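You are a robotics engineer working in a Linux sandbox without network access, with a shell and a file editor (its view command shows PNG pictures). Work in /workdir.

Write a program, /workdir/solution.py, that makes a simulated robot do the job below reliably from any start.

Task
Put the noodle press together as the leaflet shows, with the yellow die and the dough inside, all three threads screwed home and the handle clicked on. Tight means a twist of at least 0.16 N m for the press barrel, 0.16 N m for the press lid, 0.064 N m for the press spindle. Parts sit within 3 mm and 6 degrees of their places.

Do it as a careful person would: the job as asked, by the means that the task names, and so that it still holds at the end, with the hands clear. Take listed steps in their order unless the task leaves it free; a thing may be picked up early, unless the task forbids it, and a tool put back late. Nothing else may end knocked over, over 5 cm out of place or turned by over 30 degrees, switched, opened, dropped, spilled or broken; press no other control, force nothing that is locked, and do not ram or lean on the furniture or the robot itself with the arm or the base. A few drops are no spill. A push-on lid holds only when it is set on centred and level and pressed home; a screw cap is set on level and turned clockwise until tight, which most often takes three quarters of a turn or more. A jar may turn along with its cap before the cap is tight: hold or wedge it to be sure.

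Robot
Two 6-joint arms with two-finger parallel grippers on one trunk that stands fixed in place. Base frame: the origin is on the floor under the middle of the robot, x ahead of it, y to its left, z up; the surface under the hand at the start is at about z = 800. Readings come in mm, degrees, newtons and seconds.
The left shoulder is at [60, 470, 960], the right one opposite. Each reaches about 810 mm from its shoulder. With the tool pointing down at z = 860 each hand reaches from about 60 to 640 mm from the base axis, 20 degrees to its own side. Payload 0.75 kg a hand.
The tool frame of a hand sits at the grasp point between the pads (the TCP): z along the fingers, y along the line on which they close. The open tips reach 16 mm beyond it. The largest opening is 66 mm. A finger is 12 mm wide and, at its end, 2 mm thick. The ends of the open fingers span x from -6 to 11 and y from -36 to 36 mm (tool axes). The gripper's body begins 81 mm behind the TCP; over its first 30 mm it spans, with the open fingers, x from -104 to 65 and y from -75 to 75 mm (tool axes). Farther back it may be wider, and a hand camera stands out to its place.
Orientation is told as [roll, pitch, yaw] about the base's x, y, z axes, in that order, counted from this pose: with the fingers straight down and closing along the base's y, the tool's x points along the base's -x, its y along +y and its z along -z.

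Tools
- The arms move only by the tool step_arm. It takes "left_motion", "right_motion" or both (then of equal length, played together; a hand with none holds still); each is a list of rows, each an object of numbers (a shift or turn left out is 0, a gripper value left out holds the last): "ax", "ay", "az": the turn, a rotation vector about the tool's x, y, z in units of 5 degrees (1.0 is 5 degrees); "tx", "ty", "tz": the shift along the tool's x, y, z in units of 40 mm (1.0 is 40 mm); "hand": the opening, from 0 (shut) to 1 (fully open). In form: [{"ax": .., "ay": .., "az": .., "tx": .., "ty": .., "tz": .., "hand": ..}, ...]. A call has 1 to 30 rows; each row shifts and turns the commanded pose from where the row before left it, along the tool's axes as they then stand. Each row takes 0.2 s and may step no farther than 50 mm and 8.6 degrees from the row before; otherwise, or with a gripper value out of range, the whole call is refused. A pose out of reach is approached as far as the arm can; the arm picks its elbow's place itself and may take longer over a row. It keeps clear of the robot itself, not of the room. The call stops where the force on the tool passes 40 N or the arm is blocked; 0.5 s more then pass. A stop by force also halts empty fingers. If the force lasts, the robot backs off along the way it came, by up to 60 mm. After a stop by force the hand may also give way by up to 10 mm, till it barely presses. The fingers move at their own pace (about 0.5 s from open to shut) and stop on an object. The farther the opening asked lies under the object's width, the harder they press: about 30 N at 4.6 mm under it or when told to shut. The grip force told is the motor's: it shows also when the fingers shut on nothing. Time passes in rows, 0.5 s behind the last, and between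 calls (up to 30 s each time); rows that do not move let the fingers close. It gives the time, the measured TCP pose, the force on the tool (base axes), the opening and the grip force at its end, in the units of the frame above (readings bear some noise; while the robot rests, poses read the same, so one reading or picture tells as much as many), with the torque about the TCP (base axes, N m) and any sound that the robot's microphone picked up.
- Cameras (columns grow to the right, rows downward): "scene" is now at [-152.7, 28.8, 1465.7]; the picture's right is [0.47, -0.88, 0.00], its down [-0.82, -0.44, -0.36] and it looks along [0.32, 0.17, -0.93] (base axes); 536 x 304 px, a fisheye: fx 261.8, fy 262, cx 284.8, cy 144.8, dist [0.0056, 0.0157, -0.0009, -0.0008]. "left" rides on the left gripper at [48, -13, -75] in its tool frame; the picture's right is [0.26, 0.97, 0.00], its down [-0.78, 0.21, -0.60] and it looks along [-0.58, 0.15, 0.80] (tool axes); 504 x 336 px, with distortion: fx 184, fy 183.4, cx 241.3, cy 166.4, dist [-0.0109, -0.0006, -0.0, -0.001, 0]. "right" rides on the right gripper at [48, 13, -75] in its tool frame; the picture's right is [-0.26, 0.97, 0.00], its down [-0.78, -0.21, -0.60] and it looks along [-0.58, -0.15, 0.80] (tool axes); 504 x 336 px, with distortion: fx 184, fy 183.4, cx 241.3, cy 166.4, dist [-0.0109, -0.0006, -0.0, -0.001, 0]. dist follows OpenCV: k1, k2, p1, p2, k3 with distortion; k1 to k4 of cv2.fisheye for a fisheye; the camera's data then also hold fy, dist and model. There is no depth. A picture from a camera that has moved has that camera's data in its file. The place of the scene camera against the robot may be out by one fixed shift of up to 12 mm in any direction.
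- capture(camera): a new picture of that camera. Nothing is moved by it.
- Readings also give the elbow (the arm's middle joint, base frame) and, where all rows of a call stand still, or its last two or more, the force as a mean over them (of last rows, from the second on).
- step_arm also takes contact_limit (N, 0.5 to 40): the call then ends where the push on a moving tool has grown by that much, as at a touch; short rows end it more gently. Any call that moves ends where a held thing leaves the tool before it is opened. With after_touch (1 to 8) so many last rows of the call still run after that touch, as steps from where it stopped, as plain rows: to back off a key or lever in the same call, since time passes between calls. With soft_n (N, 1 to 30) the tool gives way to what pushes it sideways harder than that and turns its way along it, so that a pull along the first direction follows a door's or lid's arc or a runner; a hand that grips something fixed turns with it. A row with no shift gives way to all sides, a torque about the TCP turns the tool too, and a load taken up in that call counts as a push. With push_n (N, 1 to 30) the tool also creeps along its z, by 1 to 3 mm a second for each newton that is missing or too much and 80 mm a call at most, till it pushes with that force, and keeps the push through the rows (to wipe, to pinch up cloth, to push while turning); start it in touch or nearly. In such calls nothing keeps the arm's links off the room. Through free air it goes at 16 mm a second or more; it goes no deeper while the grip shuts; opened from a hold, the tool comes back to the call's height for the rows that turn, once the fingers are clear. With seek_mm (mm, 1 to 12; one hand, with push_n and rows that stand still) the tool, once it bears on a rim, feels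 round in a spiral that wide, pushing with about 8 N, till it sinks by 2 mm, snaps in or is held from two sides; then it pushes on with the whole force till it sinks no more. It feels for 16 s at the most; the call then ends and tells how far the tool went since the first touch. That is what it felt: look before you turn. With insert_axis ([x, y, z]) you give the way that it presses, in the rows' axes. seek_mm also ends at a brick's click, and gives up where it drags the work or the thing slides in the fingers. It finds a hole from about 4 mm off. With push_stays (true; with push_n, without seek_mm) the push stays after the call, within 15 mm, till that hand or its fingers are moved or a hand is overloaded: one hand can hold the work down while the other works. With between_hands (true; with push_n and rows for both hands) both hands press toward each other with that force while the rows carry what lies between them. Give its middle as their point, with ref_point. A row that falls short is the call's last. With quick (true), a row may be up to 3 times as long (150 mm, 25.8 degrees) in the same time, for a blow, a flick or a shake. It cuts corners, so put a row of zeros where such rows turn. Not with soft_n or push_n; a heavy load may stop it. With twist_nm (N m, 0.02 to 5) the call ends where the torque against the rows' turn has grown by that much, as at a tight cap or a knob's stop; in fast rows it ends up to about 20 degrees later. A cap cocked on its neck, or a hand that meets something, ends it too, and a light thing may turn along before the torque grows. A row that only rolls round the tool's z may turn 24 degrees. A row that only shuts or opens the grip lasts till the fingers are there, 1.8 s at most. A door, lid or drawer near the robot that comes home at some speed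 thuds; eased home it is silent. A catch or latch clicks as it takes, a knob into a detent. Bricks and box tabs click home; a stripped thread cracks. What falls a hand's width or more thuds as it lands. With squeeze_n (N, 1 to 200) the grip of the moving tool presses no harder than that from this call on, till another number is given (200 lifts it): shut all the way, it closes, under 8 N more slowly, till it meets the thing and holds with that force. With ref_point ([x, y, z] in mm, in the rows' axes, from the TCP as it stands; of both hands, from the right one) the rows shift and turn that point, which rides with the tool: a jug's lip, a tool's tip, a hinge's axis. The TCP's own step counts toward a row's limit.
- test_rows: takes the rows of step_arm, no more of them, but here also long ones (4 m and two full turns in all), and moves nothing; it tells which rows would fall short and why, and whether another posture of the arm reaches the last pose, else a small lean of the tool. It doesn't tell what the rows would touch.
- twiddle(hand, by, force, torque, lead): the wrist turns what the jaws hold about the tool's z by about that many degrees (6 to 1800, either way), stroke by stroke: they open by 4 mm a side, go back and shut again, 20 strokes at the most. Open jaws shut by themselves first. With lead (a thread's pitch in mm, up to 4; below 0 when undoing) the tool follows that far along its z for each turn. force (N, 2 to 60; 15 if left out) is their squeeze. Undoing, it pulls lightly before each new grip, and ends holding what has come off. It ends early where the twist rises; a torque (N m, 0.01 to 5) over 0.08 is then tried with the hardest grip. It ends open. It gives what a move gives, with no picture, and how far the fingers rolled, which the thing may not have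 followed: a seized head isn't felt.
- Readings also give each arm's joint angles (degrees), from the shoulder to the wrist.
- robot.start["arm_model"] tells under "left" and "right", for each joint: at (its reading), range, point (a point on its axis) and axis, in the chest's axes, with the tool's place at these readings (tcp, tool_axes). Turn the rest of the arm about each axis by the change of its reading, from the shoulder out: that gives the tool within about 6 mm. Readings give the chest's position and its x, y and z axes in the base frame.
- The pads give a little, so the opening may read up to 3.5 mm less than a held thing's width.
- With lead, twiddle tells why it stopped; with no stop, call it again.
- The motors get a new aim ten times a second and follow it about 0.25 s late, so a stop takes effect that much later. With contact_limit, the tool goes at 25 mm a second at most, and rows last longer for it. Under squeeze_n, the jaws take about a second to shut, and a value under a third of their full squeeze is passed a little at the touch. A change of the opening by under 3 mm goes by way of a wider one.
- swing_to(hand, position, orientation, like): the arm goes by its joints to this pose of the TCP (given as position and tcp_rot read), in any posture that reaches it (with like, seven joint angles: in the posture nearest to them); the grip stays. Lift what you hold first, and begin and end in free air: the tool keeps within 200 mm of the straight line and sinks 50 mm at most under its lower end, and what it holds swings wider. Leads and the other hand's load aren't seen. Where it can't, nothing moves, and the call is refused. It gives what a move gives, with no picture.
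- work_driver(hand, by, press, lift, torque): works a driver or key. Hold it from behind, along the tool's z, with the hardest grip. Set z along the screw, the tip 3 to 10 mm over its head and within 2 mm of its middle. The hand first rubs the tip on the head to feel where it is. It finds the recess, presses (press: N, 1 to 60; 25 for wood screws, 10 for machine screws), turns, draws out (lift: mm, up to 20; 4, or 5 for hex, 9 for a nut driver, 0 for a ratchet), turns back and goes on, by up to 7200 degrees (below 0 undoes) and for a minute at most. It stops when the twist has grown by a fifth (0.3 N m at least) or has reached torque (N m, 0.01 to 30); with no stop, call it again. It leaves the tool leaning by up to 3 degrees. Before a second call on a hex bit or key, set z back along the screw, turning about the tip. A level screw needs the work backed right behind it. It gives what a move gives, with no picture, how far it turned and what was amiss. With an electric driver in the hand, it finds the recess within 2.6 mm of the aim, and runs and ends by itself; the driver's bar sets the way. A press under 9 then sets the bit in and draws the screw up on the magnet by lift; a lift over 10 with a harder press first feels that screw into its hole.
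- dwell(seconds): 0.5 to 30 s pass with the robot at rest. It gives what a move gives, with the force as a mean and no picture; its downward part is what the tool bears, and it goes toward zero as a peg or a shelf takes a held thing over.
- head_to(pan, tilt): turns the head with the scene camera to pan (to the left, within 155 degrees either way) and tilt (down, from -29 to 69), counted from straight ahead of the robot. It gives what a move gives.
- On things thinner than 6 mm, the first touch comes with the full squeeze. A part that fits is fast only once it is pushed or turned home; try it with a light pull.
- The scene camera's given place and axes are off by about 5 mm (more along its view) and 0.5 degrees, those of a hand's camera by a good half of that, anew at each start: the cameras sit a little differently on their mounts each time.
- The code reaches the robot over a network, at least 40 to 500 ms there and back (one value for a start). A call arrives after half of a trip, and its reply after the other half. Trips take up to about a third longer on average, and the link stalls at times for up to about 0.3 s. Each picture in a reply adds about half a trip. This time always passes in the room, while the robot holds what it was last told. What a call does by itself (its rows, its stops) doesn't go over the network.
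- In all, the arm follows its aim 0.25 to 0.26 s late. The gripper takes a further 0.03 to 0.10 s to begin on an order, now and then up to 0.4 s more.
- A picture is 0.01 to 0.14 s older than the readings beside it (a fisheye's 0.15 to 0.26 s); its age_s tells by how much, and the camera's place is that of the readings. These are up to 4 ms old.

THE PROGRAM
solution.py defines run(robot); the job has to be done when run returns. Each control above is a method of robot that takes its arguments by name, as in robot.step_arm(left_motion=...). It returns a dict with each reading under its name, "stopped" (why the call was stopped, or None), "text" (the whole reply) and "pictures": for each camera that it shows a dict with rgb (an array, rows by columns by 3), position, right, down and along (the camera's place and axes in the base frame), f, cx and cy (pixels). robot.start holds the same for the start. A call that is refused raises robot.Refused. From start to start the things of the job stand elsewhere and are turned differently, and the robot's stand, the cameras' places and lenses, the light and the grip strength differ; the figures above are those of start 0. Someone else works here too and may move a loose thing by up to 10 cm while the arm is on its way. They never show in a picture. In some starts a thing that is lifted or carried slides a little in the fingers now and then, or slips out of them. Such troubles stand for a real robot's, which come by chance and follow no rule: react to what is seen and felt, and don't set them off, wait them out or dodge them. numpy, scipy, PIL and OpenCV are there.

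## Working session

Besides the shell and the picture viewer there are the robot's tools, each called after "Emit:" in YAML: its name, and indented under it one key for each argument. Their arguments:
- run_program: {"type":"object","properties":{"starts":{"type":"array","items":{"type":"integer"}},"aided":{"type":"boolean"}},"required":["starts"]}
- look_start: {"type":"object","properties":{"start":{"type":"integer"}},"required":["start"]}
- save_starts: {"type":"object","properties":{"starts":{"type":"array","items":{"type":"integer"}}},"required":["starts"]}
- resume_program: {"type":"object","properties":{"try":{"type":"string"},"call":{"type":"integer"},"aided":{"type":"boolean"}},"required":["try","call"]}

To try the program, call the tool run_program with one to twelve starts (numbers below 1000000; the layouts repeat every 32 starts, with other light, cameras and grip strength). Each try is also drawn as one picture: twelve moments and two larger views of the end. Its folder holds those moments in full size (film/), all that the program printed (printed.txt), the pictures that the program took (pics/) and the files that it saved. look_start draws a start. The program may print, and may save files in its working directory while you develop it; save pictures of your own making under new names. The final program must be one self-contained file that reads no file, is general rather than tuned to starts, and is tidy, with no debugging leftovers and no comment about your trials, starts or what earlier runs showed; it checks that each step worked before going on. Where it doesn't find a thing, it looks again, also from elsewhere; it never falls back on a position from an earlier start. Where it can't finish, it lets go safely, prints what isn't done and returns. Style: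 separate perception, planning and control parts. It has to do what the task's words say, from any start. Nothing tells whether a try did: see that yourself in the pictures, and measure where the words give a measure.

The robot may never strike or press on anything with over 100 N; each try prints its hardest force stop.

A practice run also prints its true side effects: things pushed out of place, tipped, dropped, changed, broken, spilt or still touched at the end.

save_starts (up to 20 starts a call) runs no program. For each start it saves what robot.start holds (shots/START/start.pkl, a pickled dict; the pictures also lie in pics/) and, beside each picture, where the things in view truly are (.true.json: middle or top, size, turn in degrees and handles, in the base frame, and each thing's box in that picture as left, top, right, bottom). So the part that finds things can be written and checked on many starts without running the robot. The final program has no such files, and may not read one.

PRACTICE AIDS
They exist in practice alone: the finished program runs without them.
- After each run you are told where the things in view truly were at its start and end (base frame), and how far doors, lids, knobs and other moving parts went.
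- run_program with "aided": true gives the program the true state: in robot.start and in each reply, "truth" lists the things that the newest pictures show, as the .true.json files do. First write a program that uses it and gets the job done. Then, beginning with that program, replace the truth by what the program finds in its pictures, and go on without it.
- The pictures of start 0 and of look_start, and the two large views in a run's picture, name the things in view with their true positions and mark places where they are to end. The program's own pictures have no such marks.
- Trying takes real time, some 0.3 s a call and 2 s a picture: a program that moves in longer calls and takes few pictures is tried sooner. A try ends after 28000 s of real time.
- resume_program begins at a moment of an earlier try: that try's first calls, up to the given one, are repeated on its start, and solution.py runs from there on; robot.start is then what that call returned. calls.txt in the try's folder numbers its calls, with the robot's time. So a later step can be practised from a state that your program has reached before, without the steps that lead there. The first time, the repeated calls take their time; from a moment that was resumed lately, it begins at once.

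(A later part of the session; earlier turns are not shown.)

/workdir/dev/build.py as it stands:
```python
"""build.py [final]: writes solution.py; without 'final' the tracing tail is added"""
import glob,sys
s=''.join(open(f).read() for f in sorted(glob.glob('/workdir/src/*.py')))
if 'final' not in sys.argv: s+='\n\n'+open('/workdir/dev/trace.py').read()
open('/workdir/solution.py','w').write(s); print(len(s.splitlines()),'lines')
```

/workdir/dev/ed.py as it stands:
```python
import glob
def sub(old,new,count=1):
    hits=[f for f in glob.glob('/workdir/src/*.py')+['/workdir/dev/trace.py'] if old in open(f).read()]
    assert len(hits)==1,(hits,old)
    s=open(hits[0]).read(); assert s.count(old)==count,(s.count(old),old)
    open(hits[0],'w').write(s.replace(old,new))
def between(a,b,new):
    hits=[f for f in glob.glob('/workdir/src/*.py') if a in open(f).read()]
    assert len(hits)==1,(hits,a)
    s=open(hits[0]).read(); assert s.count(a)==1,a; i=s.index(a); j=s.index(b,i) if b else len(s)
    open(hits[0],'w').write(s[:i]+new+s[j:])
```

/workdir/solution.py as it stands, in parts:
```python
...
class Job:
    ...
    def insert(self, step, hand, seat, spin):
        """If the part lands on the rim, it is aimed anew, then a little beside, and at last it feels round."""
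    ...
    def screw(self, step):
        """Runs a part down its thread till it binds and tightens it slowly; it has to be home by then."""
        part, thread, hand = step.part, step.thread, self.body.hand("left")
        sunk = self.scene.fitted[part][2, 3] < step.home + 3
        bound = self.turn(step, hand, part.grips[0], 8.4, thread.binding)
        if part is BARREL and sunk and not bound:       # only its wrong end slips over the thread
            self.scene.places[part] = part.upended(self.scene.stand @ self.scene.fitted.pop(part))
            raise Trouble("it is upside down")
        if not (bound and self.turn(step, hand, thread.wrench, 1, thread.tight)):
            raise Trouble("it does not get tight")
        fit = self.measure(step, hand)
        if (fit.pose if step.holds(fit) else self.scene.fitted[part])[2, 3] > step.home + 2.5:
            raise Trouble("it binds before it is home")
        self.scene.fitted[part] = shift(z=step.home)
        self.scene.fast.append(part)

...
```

```bash
cd /workdir && cat src/f_control.py
```

```text
# ======================================================================================
# Control
# ======================================================================================

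def told_tool(reply, side):
    turned = Rotation.from_euler("xyz", reply[side + "_tcp_rot"], degrees=True).as_matrix()
    return pose(reply[side + "_position"], turned @ DOWN[:3, :3])


def row(step):
    return dict(zip(("tx", "ty", "tz", "ax", "ay", "az"), map(float, np.r_[step[:3] / 40, step[3:] / 5])))


STILL = {"tz": 0.0}


class Trouble(Exception):
    """Something went wrong that another attempt may mend."""


@dataclass
class Load:
    """A part in a hand."""
    part: Part
    pose: np.ndarray        # in the tool's frame
    width: float
    origin: np.ndarray      # where it was picked up
    refusals: int = 0       # how often it would not go on

    @property
    def solids(self):
        return placed(self.part.solids, self.pose)

    @property
    def skin(self):
        return apply(self.pose, self.part.skin[::3])


class Hand:
    """Moves one arm to true poses, allowing for the calibration and for the friction of the joints."""
    FRICTION = np.array([0.12, 0.58, 0.42, 0.14, 0.24, 0.08])
    SAG = np.array([0, -0.5, 0.2, 0, 0, 0])

    def __init__(self, robot, side, arm, calibration):
        self.robot, self.side, self.arm, self.calibration = robot, side, arm, calibration
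        self.reach = Reach(side, calibration)
        self.band = self.FRICTION.copy()
        self.wound = np.zeros(6)        # where each joint is in its dead band, from -1 to 1
        self.load = None
        self.snapped = False            # whether a catch was heard to take
        self.read(robot.start)
        self.touch = self.q             # the readings at which it last felt farthest ahead

    def read(self, reply):
        self.reply = reply
        self.q = self.sharpened(np.delete(reply[self.side + "_joint angles"], 2), told_tool(reply, self.side))
        self.opening = reply[self.side + "_opening"]
        self.force = np.array(reply[self.side + "_ft_force"])
        self.torque = np.array(reply[self.side + "_ft_torque"])
        self.snapped |= "snap" in str(reply.get("heard"))
        return reply

    def sharpened(self, q, tool):
        """Joint angles near q that agree with the tool's pose, which is told more finely."""
        scale = np.array([1, 1, 1, 2, 2, 2])
        here = self.arm.forward(q)
        jacobian = np.array([offset(here, self.arm.forward(q + 0.01 * e)) * scale for e in np.eye(6)]).T / 0.01
        return q + np.linalg.solve(jacobian.T @ jacobian + 0.3 * np.eye(6), jacobian.T @ (offset(here, tool) * scale))

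    @property
    def tool(self):
        return self.calibration.tool(self.side, self.q)

    def call(self, rows, **options):
        return self.read(self.robot.step_arm(**{self.side + "_motion": rows}, **options))

    def follow(self, path, rest=0, opening=None, **options):
        """Runs through a list of joint readings; False if the arm was stopped on the way."""
        begin, wound = self.q, self.wound
        previous, rows = begin, []
        aim = self.arm.forward(begin + self.SAG + self.band * wound)
        for q in path:
            change = q - previous
            wound = np.where(np.abs(change) > 0.02, np.sign(change), wound)
            goal = self.arm.forward(q + self.SAG + self.band * wound)
            step = offset(aim, goal)
            count = int(np.ceil(max(norm(step[:3]) / 49, norm(step[3:]) / 8.4, 1e-9)))
            for k in range(count):
                part = offset(aim, goal) / (count - k)
                rows.append(row(part))
                aim = nudge(aim, part)
            previous = q
        rows += [STILL] * rest
        if opening is not None:
            rows[0] = dict(rows[0], hand=float(opening / MAX_OPENING))
        for first in range(0, len(rows), 30):
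            reply = self.call(rows[first:first + 30], **options)
            if reply["stopped"] or any("out of reach" in key for key in reply):
                self.wound = np.zeros(6)
                return False
        self.note_lag(begin, path[-1], wound)
        return True

    def note_lag(self, begin, goal, wound):
        """Joints that moved are at the edge of their dead band; the others are somewhere inside it."""
        moved, swung = self.q - begin, np.abs(wound - self.wound)
        if np.abs(moved).max() < 8:
            beyond = np.clip((self.q - goal) * wound, -0.4, 0.4) + 0.03
            self.band = np.clip(self.band - 0.12 * beyond * swung, 0.3 * self.FRICTION, 2 * self.FRICTION)
        inside = np.clip(wound + (goal - self.q) / self.band, -1, 1)
        self.wound = np.where((np.abs(moved) > 0.05) & (moved * wound > 0), wound, inside)

    def line(self, goal, pace=30.0, turn_pace=6.0):
        """Joint readings along the straight way to a true pose, or None if it leaves the arm's reach."""
        start = self.tool
        step = offset(start, goal)
        count = int(np.ceil(max(norm(step[:3]) / pace, norm(step[3:]) / turn_pace, 1e-9)))
        path = [self.calibration.joints(self.side, nudge(start, step * (k + 1) / count)) for k in range(count)]
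        return None if any(q is None for q in path) else path

    def slide(self, goal, pace=30.0, **options):
        path = self.line(goal, pace)
        return path is not None and self.follow(path, **options)

    def feel(self, goal, ahead, force, shove=4):
        """Moves ahead to a pose unless it meets something; friction also stops the arm, so each stop is tested by a shove."""
        def left():
            return (goal - self.tool)[:3, 3] @ ahead

        for _ in range(8):
            free, self.touch = self.slide(goal, 3, contact_limit=force), self.q
            if not free and left() > 2 and self.bears(np.clip(left(), 4, shove) * unit((goal - self.tool)[:3, 3])):
                break
            if free or left() <= 2:
                return True
        return False

    def bears(self, way):
        """Whether the hand fails to follow a short way further; if so, the strain is taken off again."""
        start = self.tool
        self.slide(pose(way) @ start, 4)
        if (self.tool - start)[:3, 3] @ unit(way) > 1.2:
            return False
        self.touch = self.q
        self.call([row(np.r_[-way @ start[:3, :3], 0, 0, 0])])
        return True

    def approach(self, goal, slack=4.5):
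        """Glides in along the tool's axis in ever shorter legs; False if it ends more than slack short of the goal."""
        def back():
            return -offset(goal, self.tool)[2]

        free = all(self.slide(goal @ shift(z=-gap), 12) for gap in (back() - 12, 25) if gap >= 25)
        for gap in (10, 3, 0):
            if free and (back() > gap + 1 or not gap):
                free = self.feel(goal @ shift(z=-gap), goal[:3, 2], 6, shove=7)
        for _ in range(3):
            if (there := (np.abs(offset(goal, self.tool)[:3]) < [4, 5, slack]).all()) or (not free and back() > 0):
                break
            self.slide(goal, 3, contact_limit=8)
        return there

    def drag(self, way):
        """Slides what the hand holds along the counter, and then lets the arm's spring relax; gives how far it went."""
        start, asked, width = self.tool[:3, 3], np.zeros(3), self.opening
        for _ in range(4):
            left = (start + way - self.tool[:3, 3]) * [1, 1, 0]
            if norm(left) < 4:
                break
            if not self.slide(pose(left) @ self.tool, 8, rest=1) or self.opening < width - 3:
                return self.tool[:3, 3] - start
            asked += left
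        went = (self.tool[:3, 3] - start) * [1, 1, 0]
        self.slide(pose(went - asked) @ self.tool, 8, rest=1)
        return went

    def withdraw(self, way):
        """Backs off along a way (in the base frame), as far as the arm reaches."""
        for share in (1, 0.75, 0.5, 0.25):
            if self.reach.joints(pose(share * way) @ self.tool) is not None:
                return self.slide(pose(share * way) @ self.tool, 15, rest=1)
        return False

    def press(self, force, rows=2, **options):
        """Pushes straight down with that force."""
        self.call([STILL] * rows, push_n=force, insert_axis=(-self.tool[2, :3]).tolist(), **options)
        self.wound = np.zeros(6)
        return self.reply

    def bear_down(self, depth):
        """Takes the strain out of the joints and leans on what the hand holds, with that much of the arm's spring."""
        q = self.calibration.joints(self.side, shift(z=-depth) @ self.tool)
        if q is not None:
            self.call([row(offset(self.arm.forward(self.q + self.SAG + self.band * self.wound), self.arm.forward(q + self.SAG)))])
            self.wound = np.clip((q - self.q) / self.band, -1, 1)

    def roll(self, angle, pace=23.0, pitch=0.0, **options):
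        """Turns the wrist, clockwise as seen from behind, and follows a thread of that pitch; gives how far it turned."""
        before, count = self.q[5], max(1, int(np.ceil(abs(angle) / pace - 1e-6)))
        if self.call([row(np.array([0, 0, pitch / 360, 0, 0, 1]) * angle / count)] * count, **options)["stopped"]:
            self.wound = np.zeros(6)
        return self.arm.mirror * (self.q[5] - before)

    def travel(self, corners, pace=40.0):
        """Moves by the joints through those postures; False if the arm was stopped or did not get there."""
        path = []
        for a, b in zip([self.q] + corners, corners):
            if np.abs(b - a).max() > 0.01:
                path += self.reach.between(a, b, pace, eased=True)
        if path and not self.follow(path, rest=1):
            return False
        if np.abs(self.q - corners[-1]).max() > 20:
            goal = self.arm.forward(corners[-1] + self.SAG)
            turned = Rotation.from_matrix(goal[:3, :3] @ DOWN[:3, :3].T).as_euler("xyz", degrees=True)
            try:
                self.read(self.robot.swing_to(hand=self.side, position=goal[:3, 3].tolist(), orientation=turned.tolist(),
                                              like=np.insert(corners[-1], 2, 0).tolist()))
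            except self.robot.Refused:
                return False
            self.wound = np.zeros(6)
        return np.abs(self.q - corners[-1]).max() <= 20

    def open_to(self, width, **options):
        return self.call([{"hand": float(np.clip(width / MAX_OPENING, 0, 1))}], **options)

    def look(self):
        picture = self.robot.capture(camera=self.side)["pictures"][self.side]
        self.q = self.sharpened(self.q, told_pose(picture) @ inv(self.calibration.mounts[self.side]))
        return View(picture, self.calibration.camera(self.side, self.q), placed(fingers(self.opening), self.tool))


class Body:
    """Brings the arms where they are wanted, one at a time, and uses their cameras to keep the scene true."""
    SIDES = {"right": -1, "left": 1}
    FIRST_VIEWS = {"left": ((290, 30), (230, 35), (200, 20), (200, 45), (200, 30)),
                   "right": ((300, 45), (240, 45), (220, 35), (220, 55), (220, 45))}

    def __init__(self, robot):
        self.robot = robot
        reply = robot.dwell(seconds=1)
        arms = {side: Arm(side, robot.start) for side in self.SIDES}
        pictures = {side: robot.capture(camera=side)["pictures"][side] for side in self.SIDES}
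        mounts = {side: inv(told_tool(reply, side)) @ told_pose(pictures[side]) for side in self.SIDES}
        self.calibration = Calibration(arms, mounts)
        for side in self.SIDES:
            self.calibration.set_mount(side, *fit_mount([(pictures[side], reply[side + "_opening"])], mounts[side]))
        self.hands = {side: Hand(robot, side, arms[side], self.calibration) for side in self.SIDES}
        self.scene = Scene(self.calibration)
        self.out = set(self.SIDES)      # the arms that are not parked
        self.head_shift = np.eye(4)
        self.sweeps = cycle([(0, 35), (-100, 25), (60, 42)])

    def go(self, hand, q):
        """Travels to a posture round the things; False if there is no way."""
        load = hand.load and hand.load.skin
        corners = q is not None and hand.reach.route(hand.q, q, hand.opening, self.scene.obstacles(), load)
        if corners and not hand.travel(corners):
            raise Trouble("the arm was stopped on its way")
        return bool(corners)

    def reach(self, hand, tool):
        if not self.go(hand, hand.reach.joints(tool)):
            raise Trouble("there is no way for the arm")

    def park(self, but=None):
        for side in sorted(self.out - {but}):
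            self.reach(self.hands[side], pose((270, 470 * self.SIDES[side], 1130), DOWN))
            self.out.remove(side)

    def hand(self, side):
        """The hand of that side, once the other is out of its way."""
        self.park(but=side)
        self.out.add(side)
        return self.hands[side]

    def busy_hand(self):
        """The hand that holds something, else the one that is out."""
        return self.hand(max(self.SIDES, key=lambda side: (self.hands[side].load is not None, side in self.out, side == "left")))

    def head_view(self, pan=8):
        self.park()
        self.robot.head_to(pan=pan, tilt=46)
        self.robot.dwell(seconds=0.5)
        picture = self.robot.capture(camera="scene")["pictures"]["scene"]
        return View(picture, self.head_shift @ told_pose(picture))

    def view(self, hand, target, distance, slant=33.0, earlier=(), screens=()):
        """A view of a point, from another side than the earlier views; None if the hand gets to no such place."""
        sights = [unit(target - view.eye) for view in earlier]
        postures = hand.reach.viewpoints(target, distance, self.scene.obstacles(), list(screens), hand.q, sights, slant)
        return hand.look() if any(self.go(hand, q) for q in islice(postures, 4)) else None

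    def overview(self, hand):
        """Views of the hand's half of the counter from high up, with the readings at which they were taken."""
        shots = []
        for y, lean in ((420, -10), (420, 22), (170, 22), (170, -10)):
            if self.go(hand, hand.reach.joints(pose((290, y * self.SIDES[hand.side], 1140), aimed(0, lean)))):
                shots.append((hand.look(), hand.q))
        return shots

    def sight_press(self, hand, view):
        """Finds the press in a hand's newest view and corrects the calibration by it.

        Gives its fit; if it is not found, that is the known pose with no score.
        """
        calibration = self.calibration
        fit = self.scene.find_press(view, placed(hand.load.solids, hand.tool) if hand.load else [])
        seen = inv(view.camera) @ fit.pose
        if fit.score < STAND.sure:
            return Fit(self.scene.stand)
        if not calibration.observe(hand.side, hand.q, seen, fit.information):
            if fit.score < STAND.sure + 0.1 or fit.share < 0.3:
                return Fit(self.scene.stand)
            calibration.set_stand(fit.pose, 8, 4)
            calibration.loosen_arm(hand.side, 0.3)
            calibration.observe(hand.side, hand.q, seen, fit.information)
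        view.move(calibration.camera(hand.side, hand.q))
        return Fit(calibration.weighed(view.camera @ seen, fit.information), fit.score)

    def find_stand(self):
        """Looks for the stand with the head's camera; gives the view that shows it."""
        for pan in (8, -15, 30):
            head = self.head_view(pan)
            stand = find_large(head, STAND, tiles((200, 650), (-300, 600), 150, COUNTER), 75)
            if stand.score > STAND.sure - 0.1:
                self.calibration.set_stand(stand.pose, 10, 4)
                return head
        raise Trouble("the stand is not to be seen")

    def calibrate(self, hand):
        """Views the stand from several sides; gives the views with their readings."""
        shots, sightings = [], 0
        for distance, slant in self.FIRST_VIEWS[hand.side] * 2:
            view = self.view(hand, apply(self.scene.stand, 70 * Z), distance, slant, [view for view, _ in shots])
            if view is not None:
                shots.append((view, hand.q))
                sightings += self.sight_press(hand, view).score > 0
            if sightings == 5:
                return shots
        if sightings < 2:
            raise Trouble(f"the {hand.side} hand's camera does not find the stand")
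        return shots

    def survey(self):
        """Finds the stand, calibrates the arms on it, maps the counter and finds the things on it."""
        scene, head = self.scene, self.find_stand()
        first = scene.stand[:3, 3]
        leaflet = find_large(head, LEAFLET, tiles((400, 800), (200, 700), 100, COUNTER), 50, scene.things())
        if leaflet.score > LEAFLET.sure:
            scene.places[LEAFLET] = leaflet.pose
        shots = {side: self.overview(self.hand(side)) + self.calibrate(self.hands[side]) for side in self.SIDES}
        for side in self.SIDES:
            for view, q in shots[side]:
                view.move(self.calibration.camera(side, q))
        views = [view for side in self.SIDES for view, _ in shots[side]]
        if norm(scene.stand[:3, 3] - first) < 28:
            self.head_shift = pose(scene.stand[:3, 3] - first)
            head.move(self.head_shift @ head.camera)
            scene.places = {part: self.head_shift @ where for part, where in scene.places.items()}
        scene.ground = Ground(views, scene.things(), scene.stand)
        wide = [view for side in self.SIDES for view, _ in shots[side][:4]]
        self.look_for(PARTS, [head] + wide, [head] + views)
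        scene.take_stock([HOLDER], [head], [head] + views)

    def sweep(self):
        """Slanting views from nearer by, all along the counter; each sweep takes them from other places."""
        views, (aside, slant) = [], next(self.sweeps)
        for side, ys in (("right", (-330, -110)), ("left", (110, 330, 530))):
            hand = self.hand(side)
            for y, ahead in product(ys, (80, 260)):
                target = np.array([self.scene.ground.edge + ahead, y + aside, COUNTER + 40])
                views += filter(None, [self.view(hand, target, 290, slant, views[-1:])])
        return views

    def look_for(self, parts, searched, views):
        """Finds the parts in the views, and those that they do not show in a sweep."""
        self.scene.take_stock(parts, searched, views)
        if missing := [part for part in parts if part not in self.scene.places]:
            nearer = self.sweep()
            self.scene.take_stock(missing, nearer, views + nearer)

    def search(self, part):
        """Looks for a part all over the counter, and brings the map up to date."""
        views = [self.head_view()] + [view for side in self.SIDES for view, _ in self.overview(self.hand(side))]
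        self.look_for([part], views, views)
        self.scene.ground.renew(Ground(views[1:], self.scene.things(), self.scene.stand))
        if part not in self.scene.places:
            raise Trouble(f"the {part.name} is not to be seen")

    def inspect(self, hand, part):
        """Looks closely at a loose part from two sides; gives the views, or None if it is not where it was."""
        scene, views = self.scene, []
        where = scene.places[part]
        middle, screens = part.middle(where), scene.things(part)
        for distance in (230, 180):
            views += filter(None, [self.view(hand, middle, distance, earlier=views, screens=screens)])
        if not views:
            raise Trouble(f"the camera does not get near the {part.name}")
        for level, reach in ((max(part.lowest(where), COUNTER), 60), (COUNTER + BOARD / 2, 110)):
            fit = examine(part, views, np.r_[middle[:2], level], reach, screens, guesses=[where])
            if fit.score > part.sure and scene.possible(part, fit.pose):
                scene.places[part] = settled(part, fit.pose)
                if part is BARREL and self.mistaken_end(hand, views, where):
                    scene.places[part] = part.upended(scene.places[part])
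                return views if norm(part.middle(fit.pose) - middle) < 35 else None
        del scene.places[part]
        scene.misses.append((part, middle))
        return None

    def mistaken_end(self, hand, views, before):
        """Whether the barrel's thread is at its other end. Lying, it is looked at till that is plain; standing, it is as before."""
        barrel, screens = self.scene.places[BARREL], self.scene.things(BARREL)
        if tilt(barrel) < 60:
            return tilt(before) > 120
        vote, above = sum(thread_on_top(view, barrel, screens) for view in views), []
        for distance in (170, 200, 150):
            if abs(vote) < 0.9 and (view := self.view(hand, BARREL.middle(barrel), distance, 10, above, screens)):
                above.append(view)
                vote += thread_on_top(view, barrel, screens)
        return vote < 0
```

```bash
cd /workdir && python3 - <<'E'
import sys
sys.path.insert(0,'/workdir/dev')
from ed import *
sub("[2, 3] > step.home + 2.5:", "[2, 3] > step.home + 0.8 * thread.pitch:", 1)
E
python3 dev/build.py && grep -n "0.8 \* thread.pitch" solution.py && cp -r src src_034 && cat dev/s dev/l
```

```text
2632 lines
2440:        if (fit.pose if step.holds(fit) else self.scene.fitted[part])[2, 3] > step.home + 0.8 * thread.pitch:
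#!/bin/bash
# s RUN FROM TO [n]: log between two patterns, without calls
/workdir/dev/l $1 ${W:-150} | sed -n "/$2/,/$3/p" | grep -v '^ *#\|^bears\|^> release\|^> recover' | sed 's/ cpu[0-9.=]*//' | head -${4:-60}
#!/bin/bash
# l RUN [width]: log without approach legs, routes and press positions
/workdir/dev/lg.sh $1 400 | grep -v 'contact: 6} .* o [0-9.]* [0-9.]* $\|^.\{0,5\}route [0-9]' | sed 's/ at\[.*//' | cut -c1-${2:-190}
```

Emit:
run_program:
  starts: [129,131,132,133,135,136,137,138,139,140,142,144]
  aided: true

```text
start 129: the program ran to its end; ended at 1197 s after 526 calls; force stops 0; side effects: none; picture: runs/034_start129/film.png
truly, at the start (base frame, mm): noodle press stand middle [455.0, 198.0, 841.0], turned -88.0 degrees; yellow noodle die middle [461.0, 578.0, 808.0], turned -80.0 degrees; dough log middle [322.0, 280.0, 825.0], turned 102.0 degrees; press piston middle [335.0, 137.0, 812.0], turned -154.0 degrees; press barrel middle [586.0, -12.0, 850.0], turned 34.0 degrees; press lid middle [445.0, -212.0, 821.0], turned 68.0 degrees; press spindle middle [387.0, 67.0, 846.0], turned -150.0 degrees; press handle middle [311.0, -148.0, 816.0], turned 100.0 degrees; blue noodle die middle [380.0, 340.0, 818.0], turned -90.0 degrees; white draining board middle [425.0, -75.0, 820.0], turned -90.0 degrees; white draining board middle [425.0, 415.0, 805.0], turned -90.0 degrees; green noodle die middle [380.0, 490.0, 818.0], turned -90.0 degrees; noodle press leaflet middle [640.0, 535.0, 933.0], turned -90.0 degrees; large folded baking paper sheet middle [632.0, 125.0, 800.0], its own corners [[553.0, -55.0, 800.0], [553.0, -55.0, 800.0], [552.0, 305.0, 800.0], [552.0, 305.0, 800.0]], 52% lying open
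truly, at the end (base frame, mm): noodle press stand middle [456.0, 198.0, 841.0], turned -89.0 degrees; press barrel middle [456.0, 198.0, 920.0], turned -51.0 degrees; press lid middle [456.0, 198.0, 974.0], turned -138.0 degrees; press spindle middle [456.0, 198.0, 1013.0], turned -153.0 degrees; press handle middle [456.0, 198.0, 1061.0], turned 91.0 degrees; green noodle die middle [380.0, 490.0, 818.0], turned -90.0 degrees; blue noodle die middle [380.0, 340.0, 818.0], turned -90.0 degrees; white draining board middle [425.0, 415.0, 805.0], turned -90.0 degrees
truly, parts that move: kitchen scale tare button slides from 0 (shut) to 2 (open) mm: -0 at the start, -0 to -0 on the way, -0 at the end; kettle switch turns from 0 (shut) to 14 (open) degrees: 0 at the start, 0 to 0 on the way, 0 at the end; kettle lid turns from 0 (shut) to 82 (open) degrees: -0 at the start, -0 to -0 on the way, -0 at the end; left wide cupboard door turns from 0 (shut) to 108 (open) degrees: 0 at the start, 0 to 0 on the way, 0 at the end; top drawer slides from 0 (shut) to 595 (open) mm: 0 at the start, 0 to 0 on the way, 0 at the end; right wide cupboard door turns from 0 (shut) to 108 (open) degrees: 0 at the start, 0 to 0 on the way, 0 at the end; carton flap turns from 0 (shut) to 170 (open) degrees: 0 at the start, 0 to 0 on the way, 0 at the end; second drawer slides from 0 (shut) to 595 (open) mm: 0 at the start, 0 to 0 on the way, 0 at the end
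[171] die: it is no longer where it was
[1196] The press is put together.

start 131: the program ran to its end; ended at 1165 s after 500 calls; force stops 0; side effects: none; picture: runs/034_start131/film.png
truly, at the start (base frame, mm): noodle press stand middle [343.0, 161.0, 841.0], turned -99.0 degrees; yellow noodle die middle [233.0, 456.0, 818.0], turned 126.0 degrees; dough log middle [373.0, 347.0, 835.0], turned -60.0 degrees; press piston middle [216.0, 225.0, 812.0], turned -168.0 degrees; press barrel middle [406.0, -36.0, 860.0], turned -33.0 degrees; press lid middle [297.0, -210.0, 825.0], turned 40.0 degrees; press spindle middle [498.0, 187.0, 846.0], turned -5.0 degrees; press handle middle [215.0, 37.0, 816.0], turned 104.0 degrees; white draining board middle [345.0, -102.0, 820.0], turned -89.0 degrees; blue noodle die middle [266.0, 382.0, 818.0], turned -88.0 degrees; large folded baking paper sheet middle [532.0, 125.0, 800.0], its own corners [[453.0, -55.0, 800.0], [453.0, -55.0, 800.0], [452.0, 305.0, 800.0], [452.0, 305.0, 800.0]], 52% lying open; white draining board middle [308.0, 458.0, 805.0], turned -88.0 degrees; green noodle die middle [260.0, 532.0, 818.0], turned -88.0 degrees; noodle press leaflet middle [540.0, 535.0, 933.0], turned -90.0 degrees
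truly, at the end (base frame, mm): noodle press stand middle [343.0, 161.0, 841.0], turned -99.0 degrees; press barrel middle [343.0, 161.0, 920.0], turned -33.0 degrees; press lid middle [343.0, 161.0, 974.0], turned 147.0 degrees; press spindle middle [343.0, 161.0, 1013.0], turned -36.0 degrees; press handle middle [343.0, 161.0, 1061.0], turned 81.0 degrees; green noodle die middle [260.0, 532.0, 818.0], turned -88.0 degrees; blue noodle die middle [266.0, 382.0, 818.0], turned -88.0 degrees; white draining board middle [308.0, 458.0, 805.0], turned -88.0 degrees; noodle press leaflet middle [540.0, 535.0, 933.0], turned -90.0 degrees
truly, parts that move: kitchen scale tare button slides from 0 (shut) to 2 (open) mm: -0 at the start, -0 to -0 on the way, -0 at the end; kettle switch turns from 0 (shut) to 14 (open) degrees: 0 at the start, 0 to 0 on the way, 0 at the end; kettle lid turns from 0 (shut) to 82 (open) degrees: -0 at the start, -0 to -0 on the way, -0 at the end
[1165] The press is put together.

start 132: the program ran to its end; ended at 1230 s after 609 calls; force stops 0; side effects: none; picture: runs/034_start132/film.png
truly, at the start (base frame, mm): noodle press stand middle [435.0, 70.0, 841.0], turned -90.0 degrees; yellow noodle die middle [470.0, 435.0, 818.0], turned -12.0 degrees; dough log middle [421.0, 329.0, 835.0], turned 97.0 degrees; press piston middle [595.0, 97.0, 812.0], turned -45.0 degrees; press barrel middle [435.0, -44.0, 858.0], turned 0.0 degrees; press lid middle [444.0, -151.0, 825.0], turned 107.0 degrees; press spindle middle [326.0, 24.0, 846.0], turned -40.0 degrees; press handle middle [565.0, -329.0, 816.0], turned 88.0 degrees; white draining board middle [425.0, -175.0, 820.0], turned -90.0 degrees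; blue noodle die middle [362.0, 266.0, 818.0], turned -97.0 degrees; white draining board middle [417.0, 334.0, 805.0], turned -97.0 degrees; green noodle die middle [382.0, 414.0, 818.0], turned -97.0 degrees
truly, at the end (base frame, mm): noodle press stand middle [377.0, 134.0, 841.0], turned -91.0 degrees; press barrel middle [377.0, 134.0, 920.0], turned 28.0 degrees; press lid middle [377.0, 134.0, 974.0], turned 134.0 degrees; press spindle middle [377.0, 134.0, 1013.0], turned 75.0 degrees; press handle middle [377.0, 134.0, 1061.0], turned -91.0 degrees; green noodle die middle [381.0, 417.0, 818.0], turned -97.0 degrees; white draining board middle [416.0, 336.0, 805.0], turned -97.0 degrees; blue noodle die middle [362.0, 268.0, 818.0], turned -97.0 degrees; noodle press leaflet middle [640.0, 435.0, 933.0], turned -90.0 degrees; dish cloth middle [199.0, 775.0, 811.0], its own corners [[146.0, 809.0, 801.0], [131.0, 741.0, 803.0], [226.0, 664.0, 803.0], [305.0, 872.0, 801.0]], 51% lying open
truly, parts that move: kettle switch turns from 0 (shut) to 14 (open) degrees: 0 at the start, 0 to 0 on the way, 0 at the end; kettle lid turns from 0 (shut) to 82 (open) degrees: -0 at the start, -0 to -0 on the way, -0 at the end; left wide cupboard door turns from 0 (shut) to 108 (open) degrees: 0 at the start, 0 to 0 on the way, 0 at the end; kitchen scale tare button slides from 0 (shut) to 2 (open) mm: -0 at the start, -0 to -0 on the way, -0 at the end; top drawer slides from 0 (shut) to 595 (open) mm: 0 at the start, 0 to 0 on the way, 0 at the end; carton flap turns from 0 (shut) to 170 (open) degrees: 0 at the start, 0 to 0 on the way, 0 at the end; second drawer slides from 0 (shut) to 595 (open) mm: 0 at the start, 0 to 0 on the way, 0 at the end; right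 wide cupboard door turns from 0 (shut) to 108 (open) degrees: 0 at the start, 0 to 0 on the way, 0 at the end
[587] lid: the arm was stopped on its way
[606] lid: it cannot be set on the way it is held
[1230] The press is put together.

start 133: the program ran to its end; ended at 1248 s after 534 calls; force stops 0; side effects: none; picture: runs/034_start133/film.png
truly, at the start (base frame, mm): noodle press stand middle [463.0, 154.0, 841.0], turned 85.0 degrees; yellow noodle die middle [549.0, 509.0, 818.0], turned -79.0 degrees; dough log middle [437.0, 401.0, 835.0], turned 174.0 degrees; press piston middle [668.0, 221.0, 812.0], turned 166.0 degrees; press barrel middle [548.0, -10.0, 860.0], turned 118.0 degrees; press lid middle [550.0, -151.0, 825.0], turned 96.0 degrees; press spindle middle [463.0, -129.0, 856.0], turned -152.0 degrees; press handle middle [386.0, -80.0, 826.0], turned -64.0 degrees; white draining board middle [461.0, -72.0, 820.0], turned -89.0 degrees; blue noodle die middle [426.0, 327.0, 818.0], turned -91.0 degrees; white draining board middle [473.0, 401.0, 805.0], turned -91.0 degrees; green noodle die middle [430.0, 477.0, 818.0], turned -91.0 degrees
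truly, at the end (base frame, mm): noodle press stand middle [425.0, 193.0, 841.0], turned 84.0 degrees; press barrel middle [425.0, 193.0, 920.0], turned 77.0 degrees; press lid middle [425.0, 193.0, 974.0], turned -13.0 degrees; press spindle middle [425.0, 193.0, 1013.0], turned -67.0 degrees; press handle middle [425.0, 193.0, 1061.0], turned -96.0 degrees; green noodle die middle [430.0, 477.0, 818.0], turned -91.0 degrees; blue noodle die middle [426.0, 327.0, 818.0], turned -91.0 degrees; white draining board middle [473.0, 401.0, 805.0], turned -91.0 degrees
truly, parts that move: kitchen scale tare button slides from 0 (shut) to 2 (open) mm: -0 at the start, -0 to -0 on the way, -0 at the end; kettle switch turns from 0 (shut) to 14 (open) degrees: 0 at the start, 0 to 0 on the way, 0 at the end; kettle lid turns from 0 (shut) to 82 (open) degrees: -0 at the start, -0 to -0 on the way, -0 at the end; top drawer slides from 0 (shut) to 595 (open) mm: 0 at the start, 0 to 0 on the way, 0 at the end; second drawer slides from 0 (shut) to 595 (open) mm: 0 at the start, 0 to 0 on the way, 0 at the end
[449] dough: it is no longer where it was
[1248] The press is put together.

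start 135: the program ran to its end; ended at 1395 s after 578 calls; force stops 0; side effects: none; picture: runs/034_start135/film.png
truly, at the start (base frame, mm): noodle press stand middle [400.0, 102.0, 841.0], turned -104.0 degrees; yellow noodle die middle [370.0, 536.0, 808.0], turned -168.0 degrees; dough log middle [384.0, 355.0, 835.0], turned -165.0 degrees; press piston middle [496.0, 239.0, 819.0], turned 78.0 degrees; press barrel middle [441.0, -105.0, 860.0], turned -22.0 degrees; press lid middle [366.0, -211.0, 825.0], turned -38.0 degrees; press spindle middle [541.0, 180.0, 846.0], turned 7.0 degrees; press handle middle [533.0, 52.0, 816.0], turned -94.0 degrees; blue noodle die middle [380.0, 283.0, 818.0], turned -87.0 degrees; white draining board middle [426.0, -167.0, 820.0], turned -101.0 degrees; white draining board middle [421.0, 360.0, 805.0], turned -87.0 degrees; green noodle die middle [372.0, 433.0, 818.0], turned -87.0 degrees; noodle press leaflet middle [640.0, 485.0, 933.0], turned -90.0 degrees; large folded baking paper sheet middle [632.0, 75.0, 800.0], its own corners [[553.0, -105.0, 800.0], [553.0, -105.0, 800.0], [552.0, 255.0, 800.0], [552.0, 255.0, 800.0]], 52% lying open
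truly, at the end (base frame, mm): noodle press stand middle [400.0, 102.0, 841.0], turned -104.0 degrees; press barrel middle [400.0, 102.0, 920.0], turned 53.0 degrees; press lid middle [400.0, 102.0, 974.0], turned -114.0 degrees; press spindle middle [400.0, 102.0, 1013.0], turned -33.0 degrees; press handle middle [400.0, 102.0, 1061.0], turned -104.0 degrees; green noodle die middle [372.0, 433.0, 818.0], turned -87.0 degrees; white draining board middle [421.0, 360.0, 805.0], turned -87.0 degrees; blue noodle die middle [380.0, 283.0, 818.0], turned -87.0 degrees; noodle press leaflet middle [640.0, 485.0, 933.0], turned -90.0 degrees
truly, parts that move: kettle switch turns from 0 (shut) to 14 (open) degrees: 0 at the start, 0 to 0 on the way, 0 at the end; kitchen scale tare button slides from 0 (shut) to 2 (open) mm: -0 at the start, -0 to -0 on the way, -0 at the end; left wide cupboard door turns from 0 (shut) to 108 (open) degrees: 0 at the start, 0 to 0 on the way, 0 at the end; top drawer slides from 0 (shut) to 595 (open) mm: 0 at the start, 0 to 0 on the way, 0 at the end; kettle lid turns from 0 (shut) to 82 (open) degrees: -0 at the start, -0 to -0 on the way, -0 at the end; second drawer slides from 0 (shut) to 595 (open) mm: 0 at the start, 0 to 0 on the way, 0 at the end
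[633] lid: it is no longer where it was
[1395] The press is put together.

start 136: the program ran to its end; ended at 1125 s after 541 calls; force stops 0; side effects: tissue pack was pushed out of place; picture: runs/034_start136/film.png
truly, at the start (base frame, mm): noodle press stand middle [339.0, 65.0, 841.0], turned 5.0 degrees; yellow noodle die middle [350.0, 256.0, 818.0], turned -48.0 degrees; dough log middle [354.0, 327.0, 835.0], turned -76.0 degrees; press piston middle [327.0, 431.0, 822.0], turned -95.0 degrees; press barrel middle [365.0, -76.0, 860.0], turned 136.0 degrees; press lid middle [487.0, -131.0, 816.0], turned -10.0 degrees; press spindle middle [417.0, -218.0, 856.0], turned -127.0 degrees; press handle middle [260.0, -246.0, 826.0], turned -104.0 degrees; white draining board middle [325.0, -175.0, 820.0], turned -90.0 degrees; blue noodle die middle [262.0, 251.0, 818.0], turned -91.0 degrees; white draining board middle [309.0, 325.0, 805.0], turned -91.0 degrees; large folded baking paper sheet middle [532.0, 25.0, 800.0], its own corners [[453.0, -155.0, 800.0], [453.0, -155.0, 800.0], [452.0, 205.0, 800.0], [452.0, 205.0, 800.0]], 52% lying open; green noodle die middle [266.0, 401.0, 818.0], turned -91.0 degrees
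truly, at the end (base frame, mm): noodle press stand middle [339.0, 66.0, 841.0], turned 5.0 degrees; press barrel middle [339.0, 66.0, 920.0], turned 120.0 degrees; press lid middle [339.0, 66.0, 974.0], turned 43.0 degrees; press spindle middle [339.0, 66.0, 1013.0], turned -172.0 degrees; press handle middle [339.0, 66.0, 1061.0], turned 50.0 degrees; green noodle die middle [266.0, 401.0, 818.0], turned -91.0 degrees; white draining board middle [309.0, 325.0, 805.0], turned -91.0 degrees; noodle press leaflet middle [531.0, 426.0, 933.0], turned -88.0 degrees; blue noodle die middle [262.0, 251.0, 818.0], turned -91.0 degrees; white draining board middle [325.0, -175.0, 820.0], turned -90.0 degrees
truly, parts that move: kitchen scale tare button slides from 0 (shut) to 2 (open) mm: -0 at the start, -0 to -0 on the way, -0 at the end; kettle switch turns from 0 (shut) to 14 (open) degrees: 0 at the start, 0 to 0 on the way, 0 at the end; kettle lid turns from 0 (shut) to 82 (open) degrees: -0 at the start, -0 to -0 on the way, -0 at the end
[561] lid: it slipped out of the fingers
[1125] The press is put together.

start 137: the program ran to its end; ended at 1125 s after 584 calls; force stops 0; side effects: none; picture: runs/034_start137/film.png
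truly, at the start (base frame, mm): noodle press stand middle [335.0, 120.0, 841.0], turned -90.0 degrees; yellow noodle die middle [216.0, 126.0, 808.0], turned 136.0 degrees; dough log middle [210.0, 257.0, 825.0], turned -31.0 degrees; press piston middle [374.0, 436.0, 822.0], turned -164.0 degrees; press barrel middle [380.0, -312.0, 825.0], turned -172.0 degrees; press lid middle [405.0, -160.0, 825.0], turned 171.0 degrees; press spindle middle [448.0, 47.0, 846.0], turned -133.0 degrees; press handle middle [252.0, -273.0, 812.0], turned -21.0 degrees; white draining board middle [329.0, -137.0, 820.0], turned -88.0 degrees; blue noodle die middle [284.0, 280.0, 818.0], turned -86.0 degrees; large folded baking paper sheet middle [532.0, 75.0, 800.0], its own corners [[453.0, -105.0, 800.0], [453.0, -105.0, 800.0], [452.0, 255.0, 800.0], [452.0, 255.0, 800.0]], 52% lying open; white draining board middle [324.0, 357.0, 805.0], turned -86.0 degrees; green noodle die middle [274.0, 429.0, 818.0], turned -86.0 degrees
truly, at the end (base frame, mm): noodle press stand middle [335.0, 120.0, 841.0], turned -90.0 degrees; press barrel middle [335.0, 120.0, 920.0], turned 93.0 degrees; press lid middle [335.0, 120.0, 974.0], turned 180.0 degrees; press spindle middle [335.0, 120.0, 1013.0], turned -23.0 degrees; press handle middle [335.0, 120.0, 1061.0], turned 143.0 degrees; green noodle die middle [274.0, 429.0, 818.0], turned -86.0 degrees; white draining board middle [324.0, 357.0, 805.0], turned -86.0 degrees; noodle press leaflet middle [540.0, 485.0, 933.0], turned -90.0 degrees; blue noodle die middle [284.0, 280.0, 818.0], turned -86.0 degrees
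truly, parts that move: kitchen scale tare button slides from 0 (shut) to 2 (open) mm: -0 at the start, -0 to -0 on the way, -0 at the end; kettle switch turns from 0 (shut) to 14 (open) degrees: 0 at the start, 0 to 0 on the way, 0 at the end; kettle lid turns from 0 (shut) to 82 (open) degrees: -0 at the start, -0 to -0 on the way, -0 at the end; right wide cupboard door turns from 0 (shut) to 108 (open) degrees: 0 at the start, 0 to 0 on the way, 0 at the end; carton flap turns from 0 (shut) to 170 (open) degrees: 0 at the start, 0 to 0 on the way, 0 at the end
[1098] handle: the arm was stopped on its way
[1125] The press is put together.

start 138: the program ran to its end; ended at 1904 s after 815 calls; force stops 0; side effects: noodle spindle is still touched; picture: runs/034_start138/film.png
truly, at the start (base frame, mm): noodle press stand middle [354.0, 114.0, 841.0], turned 6.0 degrees; yellow noodle die middle [376.0, 432.0, 818.0], turned -60.0 degrees; dough log middle [348.0, 547.0, 820.0], turned -7.0 degrees; press piston middle [218.0, 104.0, 812.0], turned 166.0 degrees; press barrel middle [371.0, -284.0, 850.0], turned 115.0 degrees; press lid middle [439.0, -31.0, 821.0], turned -101.0 degrees; press spindle middle [366.0, -89.0, 856.0], turned -155.0 degrees; press handle middle [251.0, -210.0, 826.0], turned 137.0 degrees; white draining board middle [318.0, -121.0, 820.0], turned -91.0 degrees; blue noodle die middle [267.0, 304.0, 818.0], turned -91.0 degrees; white draining board middle [313.0, 378.0, 805.0], turned -91.0 degrees; large folded baking paper sheet middle [532.0, 75.0, 800.0], its own corners [[453.0, -105.0, 800.0], [453.0, -105.0, 800.0], [452.0, 255.0, 800.0], [452.0, 255.0, 800.0]], 52% lying open; green noodle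 die middle [269.0, 454.0, 818.0], turned -91.0 degrees; noodle press leaflet middle [540.0, 485.0, 933.0], turned -90.0 degrees; kettle switch middle [653.0, 282.0, 838.0], turned to 0.0 degrees (shut 0.0, open 14.0); kettle lid middle [751.0, 334.0, 1015.0], turned to -0.0 degrees (shut 0.0, open 82.0)
truly, at the end (base frame, mm): noodle press stand middle [353.0, 114.0, 841.0], turned 6.0 degrees; press barrel middle [353.0, 114.0, 920.0], turned -18.0 degrees; press lid middle [353.0, 114.0, 974.0], turned 134.0 degrees; press spindle middle [380.0, 60.0, 1065.0], turned 94.0 degrees; press handle middle [251.0, -210.0, 826.0], turned 137.0 degrees; large folded baking paper sheet middle [528.0, 53.0, 800.0], its own corners [[452.0, -129.0, 800.0], [452.0, -129.0, 800.0], [444.0, 231.0, 800.0], [444.0, 231.0, 800.0]], 52% lying open; white draining board middle [318.0, -121.0, 820.0], turned -91.0 degrees; blue noodle die middle [258.0, 292.0, 818.0], turned -97.0 degrees; white draining board middle [313.0, 378.0, 805.0], turned -91.0 degrees
truly, parts that move: kettle switch turns from 0 (shut) to 14 (open) degrees: 0 at the start, 0 to 0 on the way, 0 at the end; kettle lid turns from 0 (shut) to 82 (open) degrees: -0 at the start, -0 to -0 on the way, -0 at the end; kitchen scale tare button slides from 0 (shut) to 2 (open) mm: -0 at the start, -0 to -0 on the way, -0 at the end; carton flap turns from 0 (shut) to 170 (open) degrees: 0 at the start, 0 to 0 on the way, 0 at the end
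[164] die: it is no longer where it was
[596] lid: the arm was stopped on its way
[832] lid: the arm was stopped on its way
[851] lid: it cannot be set on the way it is held
[1142] lid: it slipped out of the fingers
[1423] lid: it does not get into the hand as it should
cut short

start 139: the program ran to its end; ended at 1059 s after 515 calls; force stops 0; side effects: none; picture: runs/034_start139/film.png
truly, at the start (base frame, mm): noodle press stand middle [301.0, 62.0, 841.0], turned 98.0 degrees; yellow noodle die middle [350.0, 219.0, 818.0], turned 177.0 degrees; dough log middle [454.0, 180.0, 825.0], turned 15.0 degrees; press piston middle [208.0, 269.0, 820.0], turned -91.0 degrees; press barrel middle [423.0, -119.0, 860.0], turned -113.0 degrees; press lid middle [402.0, -311.0, 822.0], turned -24.0 degrees; press spindle middle [363.0, -204.0, 856.0], turned 144.0 degrees; press handle middle [267.0, -296.0, 826.0], turned -165.0 degrees; white draining board middle [343.0, -183.0, 820.0], turned -90.0 degrees; blue noodle die middle [265.0, 254.0, 818.0], turned -90.0 degrees; white draining board middle [310.0, 330.0, 805.0], turned -90.0 degrees; large folded baking paper sheet middle [532.0, 25.0, 800.0], its own corners [[453.0, -155.0, 800.0], [453.0, -155.0, 800.0], [452.0, 205.0, 800.0], [452.0, 205.0, 800.0]], 52% lying open; green noodle die middle [265.0, 404.0, 818.0], turned -90.0 degrees; unwrapped baking paper roll middle [665.0, -215.0, 825.0], turned 0.0 degrees; kitchen scale tare button middle [677.0, -109.0, 819.0], slid to -0.0 (shut 0.0, open 2.0)
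truly, at the end (base frame, mm): noodle press stand middle [301.0, 62.0, 841.0], turned 98.0 degrees; press barrel middle [301.0, 62.0, 920.0], turned -145.0 degrees; press lid middle [301.0, 62.0, 974.0], turned -105.0 degrees; press spindle middle [301.0, 62.0, 1013.0], turned 65.0 degrees; press handle middle [301.0, 62.0, 1061.0], turned 98.0 degrees; green noodle die middle [265.0, 404.0, 818.0], turned -90.0 degrees; white draining board middle [310.0, 330.0, 805.0], turned -90.0 degrees; noodle press leaflet middle [540.0, 435.0, 933.0], turned -90.0 degrees; blue noodle die middle [265.0, 254.0, 818.0], turned -90.0 degrees; white draining board middle [343.0, -183.0, 820.0], turned -90.0 degrees
truly, parts that move: kitchen scale tare button slides from 0 (shut) to 2 (open) mm: -0 at the start, -0 to -0 on the way, -0 at the end; kettle switch turns from 0 (shut) to 14 (open) degrees: 0 at the start, 0 to 0 on the way, 0 at the end; kettle lid turns from 0 (shut) to 82 (open) degrees: -0 at the start, -0 to -0 on the way, -0 at the end; left wide cupboard door turns from 0 (shut) to 108 (open) degrees: 0 at the start, 0 to 0 on the way, 0 at the end; carton flap turns from 0 (shut) to 170 (open) degrees: 0 at the start, 0 to 0 on the way, 0 at the end
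[1059] The press is put together.

start 140: the program ran to its end; ended at 1454 s after 613 calls; force stops 0; side effects: none; picture: runs/034_start140/film.png
truly, at the start (base frame, mm): noodle press stand middle [463.0, 94.0, 841.0], turned 92.0 degrees; yellow noodle die middle [340.0, 63.0, 808.0], turned 94.0 degrees; dough log middle [494.0, 294.0, 835.0], turned -70.0 degrees; press piston middle [451.0, 452.0, 819.0], turned -83.0 degrees; press barrel middle [499.0, -358.0, 850.0], turned 160.0 degrees; press lid middle [389.0, -153.0, 825.0], turned 1.0 degrees; press spindle middle [487.0, -154.0, 856.0], turned -170.0 degrees; press handle middle [500.0, -40.0, 816.0], turned 173.0 degrees; blue noodle die middle [373.0, 243.0, 818.0], turned -85.0 degrees; white draining board middle [425.0, -175.0, 820.0], turned -90.0 degrees; white draining board middle [411.0, 322.0, 805.0], turned -85.0 degrees; green noodle die middle [360.0, 393.0, 818.0], turned -85.0 degrees; large folded baking paper sheet middle [632.0, 25.0, 800.0], its own corners [[553.0, -155.0, 800.0], [553.0, -155.0, 800.0], [552.0, 205.0, 800.0], [552.0, 205.0, 800.0]], 52% lying open
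truly, at the end (base frame, mm): noodle press stand middle [383.0, 102.0, 841.0], turned 92.0 degrees; press barrel middle [383.0, 102.0, 920.0], turned 106.0 degrees; press lid middle [383.0, 102.0, 974.0], turned -54.0 degrees; press spindle middle [383.0, 102.0, 1013.0], turned 106.0 degrees; press handle middle [383.0, 102.0, 1061.0], turned 92.0 degrees; green noodle die middle [360.0, 393.0, 818.0], turned -85.0 degrees; white draining board middle [411.0, 322.0, 805.0], turned -85.0 degrees; blue noodle die middle [372.0, 243.0, 818.0], turned -85.0 degrees; noodle press leaflet middle [632.0, 486.0, 933.0], turned -90.0 degrees
truly, parts that move: kettle switch turns from 0 (shut) to 14 (open) degrees: 0 at the start, 0 to 0 on the way, 0 at the end; kettle lid turns from 0 (shut) to 82 (open) degrees: -0 at the start, -0 to -0 on the way, -0 at the end; top drawer slides from 0 (shut) to 595 (open) mm: 0 at the start, 0 to 0 on the way, 0 at the end; carton flap turns from 0 (shut) to 170 (open) degrees: 0 at the start, 0 to 0 on the way, 0 at the end; kitchen scale tare button slides from 0 (shut) to 2 (open) mm: -0 at the start, -0 to -0 on the way, -0 at the end; right wide cupboard door turns from 0 (shut) to 108 (open) degrees: 0 at the start, 0 to 0 on the way, 0 at the end; second drawer slides from 0 (shut) to 595 (open) mm: 0 at the start, 0 to 0 on the way, 0 at the end; left wide cupboard door turns from 0 (shut) to 108 (open) degrees: 0 at the start, 0 to 0 on the way, 0 at the end
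[387] barrel: the arm was stopped on its way
[752] dough: the arm was stopped on its way
[1454] The press is put together.

start 142: the program ran to its end; ended at 1465 s after 663 calls; force stops 0; side effects: none; picture: runs/034_start142/film.png
truly, at the start (base frame, mm): noodle press stand middle [486.0, 59.0, 841.0], turned -96.0 degrees; yellow noodle die middle [364.0, 283.0, 810.0], turned 178.0 degrees; dough log middle [518.0, 487.0, 825.0], turned -19.0 degrees; press piston middle [624.0, 157.0, 812.0], turned -129.0 degrees; press barrel middle [515.0, -351.0, 850.0], turned 129.0 degrees; press lid middle [396.0, -133.0, 824.0], turned 111.0 degrees; press spindle middle [496.0, -129.0, 856.0], turned 47.0 degrees; press handle middle [389.0, -336.0, 816.0], turned 71.0 degrees; blue noodle die middle [430.0, 240.0, 818.0], turned -90.0 degrees; white draining board middle [475.0, 315.0, 805.0], turned -90.0 degrees; green noodle die middle [430.0, 390.0, 818.0], turned -90.0 degrees; white draining board middle [497.0, -170.0, 820.0], turned -91.0 degrees
truly, at the end (base frame, mm): noodle press stand middle [414.0, 113.0, 841.0], turned -95.0 degrees; press barrel middle [414.0, 113.0, 920.0], turned 85.0 degrees; press lid middle [414.0, 113.0, 974.0], turned 17.0 degrees; press handle middle [414.0, 113.0, 1061.0], turned 12.0 degrees; green noodle die middle [430.0, 390.0, 818.0], turned -90.0 degrees; white draining board middle [475.0, 315.0, 805.0], turned -90.0 degrees; blue noodle die middle [430.0, 240.0, 818.0], turned -90.0 degrees; dish cloth middle [249.0, 775.0, 811.0], its own corners [[196.0, 809.0, 801.0], [181.0, 741.0, 803.0], [276.0, 664.0, 803.0], [355.0, 872.0, 801.0]], 51% lying open
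truly, parts that move: kitchen scale tare button slides from 0 (shut) to 2 (open) mm: -0 at the start, -0 to -0 on the way, -0 at the end; kettle switch turns from 0 (shut) to 14 (open) degrees: 0 at the start, 0 to 0 on the way, 0 at the end; kettle lid turns from 0 (shut) to 82 (open) degrees: -0 at the start, -0 to -0 on the way, -0 at the end; left wide cupboard door turns from 0 (shut) to 108 (open) degrees: 0 at the start, 0 to 0 on the way, 0 at the end; top drawer slides from 0 (shut) to 595 (open) mm: 0 at the start, 0 to 0 on the way, 0 at the end; carton flap turns from 0 (shut) to 170 (open) degrees: 0 at the start, 0 to 0 on the way, 0 at the end; second drawer slides from 0 (shut) to 595 (open) mm: 0 at the start, 0 to 0 on the way, 0 at the end; right wide cupboard door turns from 0 (shut) to 108 (open) degrees: 0 at the start, 0 to 0 on the way, 0 at the end
[1179] handle: it is no longer where it was
[1465] The press is put together.

start 144: the program ran to its end; ended at 1111 s after 515 calls; force stops 0; side effects: none; picture: runs/034_start144/film.png
truly, at the start (base frame, mm): noodle press stand middle [361.0, 156.0, 841.0], turned -82.0 degrees; yellow noodle die middle [218.0, 306.0, 813.0], turned -88.0 degrees; dough log middle [384.0, 273.0, 829.0], turned 171.0 degrees; press piston middle [338.0, 412.0, 822.0], turned -79.0 degrees; press barrel middle [360.0, -160.0, 860.0], turned 131.0 degrees; press lid middle [270.0, -135.0, 825.0], turned -28.0 degrees; press spindle middle [232.0, 123.0, 846.0], turned -146.0 degrees; press handle middle [466.0, -212.0, 816.0], turned 80.0 degrees; white draining board middle [321.0, -84.0, 820.0], turned -90.0 degrees; blue noodle die middle [280.0, 340.0, 818.0], turned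 -90.0 degrees; white draining board middle [325.0, 415.0, 805.0], turned -90.0 degrees; green noodle die middle [280.0, 490.0, 818.0], turned -90.0 degrees; noodle press leaflet middle [540.0, 535.0, 933.0], turned -90.0 degrees; large folded baking paper sheet middle [532.0, 125.0, 800.0], its own corners [[453.0, -55.0, 800.0], [453.0, -55.0, 800.0], [452.0, 305.0, 800.0], [452.0, 305.0, 800.0]], 52% lying open; kettle switch middle [653.0, 333.0, 838.0], turned to 0.0 degrees (shut 0.0, open 14.0); kettle lid middle [751.0, 385.0, 1015.0], turned to -0.0 degrees (shut 0.0, open 82.0)
truly, at the end (base frame, mm): noodle press stand middle [361.0, 156.0, 841.0], turned -82.0 degrees; press barrel middle [361.0, 156.0, 920.0], turned 180.0 degrees; press lid middle [361.0, 156.0, 974.0], turned 90.0 degrees; press spindle middle [361.0, 156.0, 1013.0], turned -127.0 degrees; press handle middle [361.0, 156.0, 1061.0], turned 98.0 degrees; green noodle die middle [280.0, 490.0, 818.0], turned -90.0 degrees; white draining board middle [325.0, 415.0, 805.0], turned -90.0 degrees; blue noodle die middle [280.0, 340.0, 818.0], turned -90.0 degrees; noodle press leaflet middle [540.0, 535.0, 933.0], turned -90.0 degrees
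truly, parts that move: kettle switch turns from 0 (shut) to 14 (open) degrees: 0 at the start, 0 to 0 on the way, 0 at the end; kettle lid turns from 0 (shut) to 82 (open) degrees: -0 at the start, -0 to -0 on the way, -0 at the end; kitchen scale tare button slides from 0 (shut) to 2 (open) mm: -0 at the start, -0 to -0 on the way, -0 at the end; left wide cupboard door turns from 0 (shut) to 108 (open) degrees: 0 at the start, 0 to 0 on the way, 0 at the end; carton flap turns from 0 (shut) to 170 (open) degrees: 0 at the start, 0 to 0 on the way, 0 at the end
[1111] The press is put together.
```

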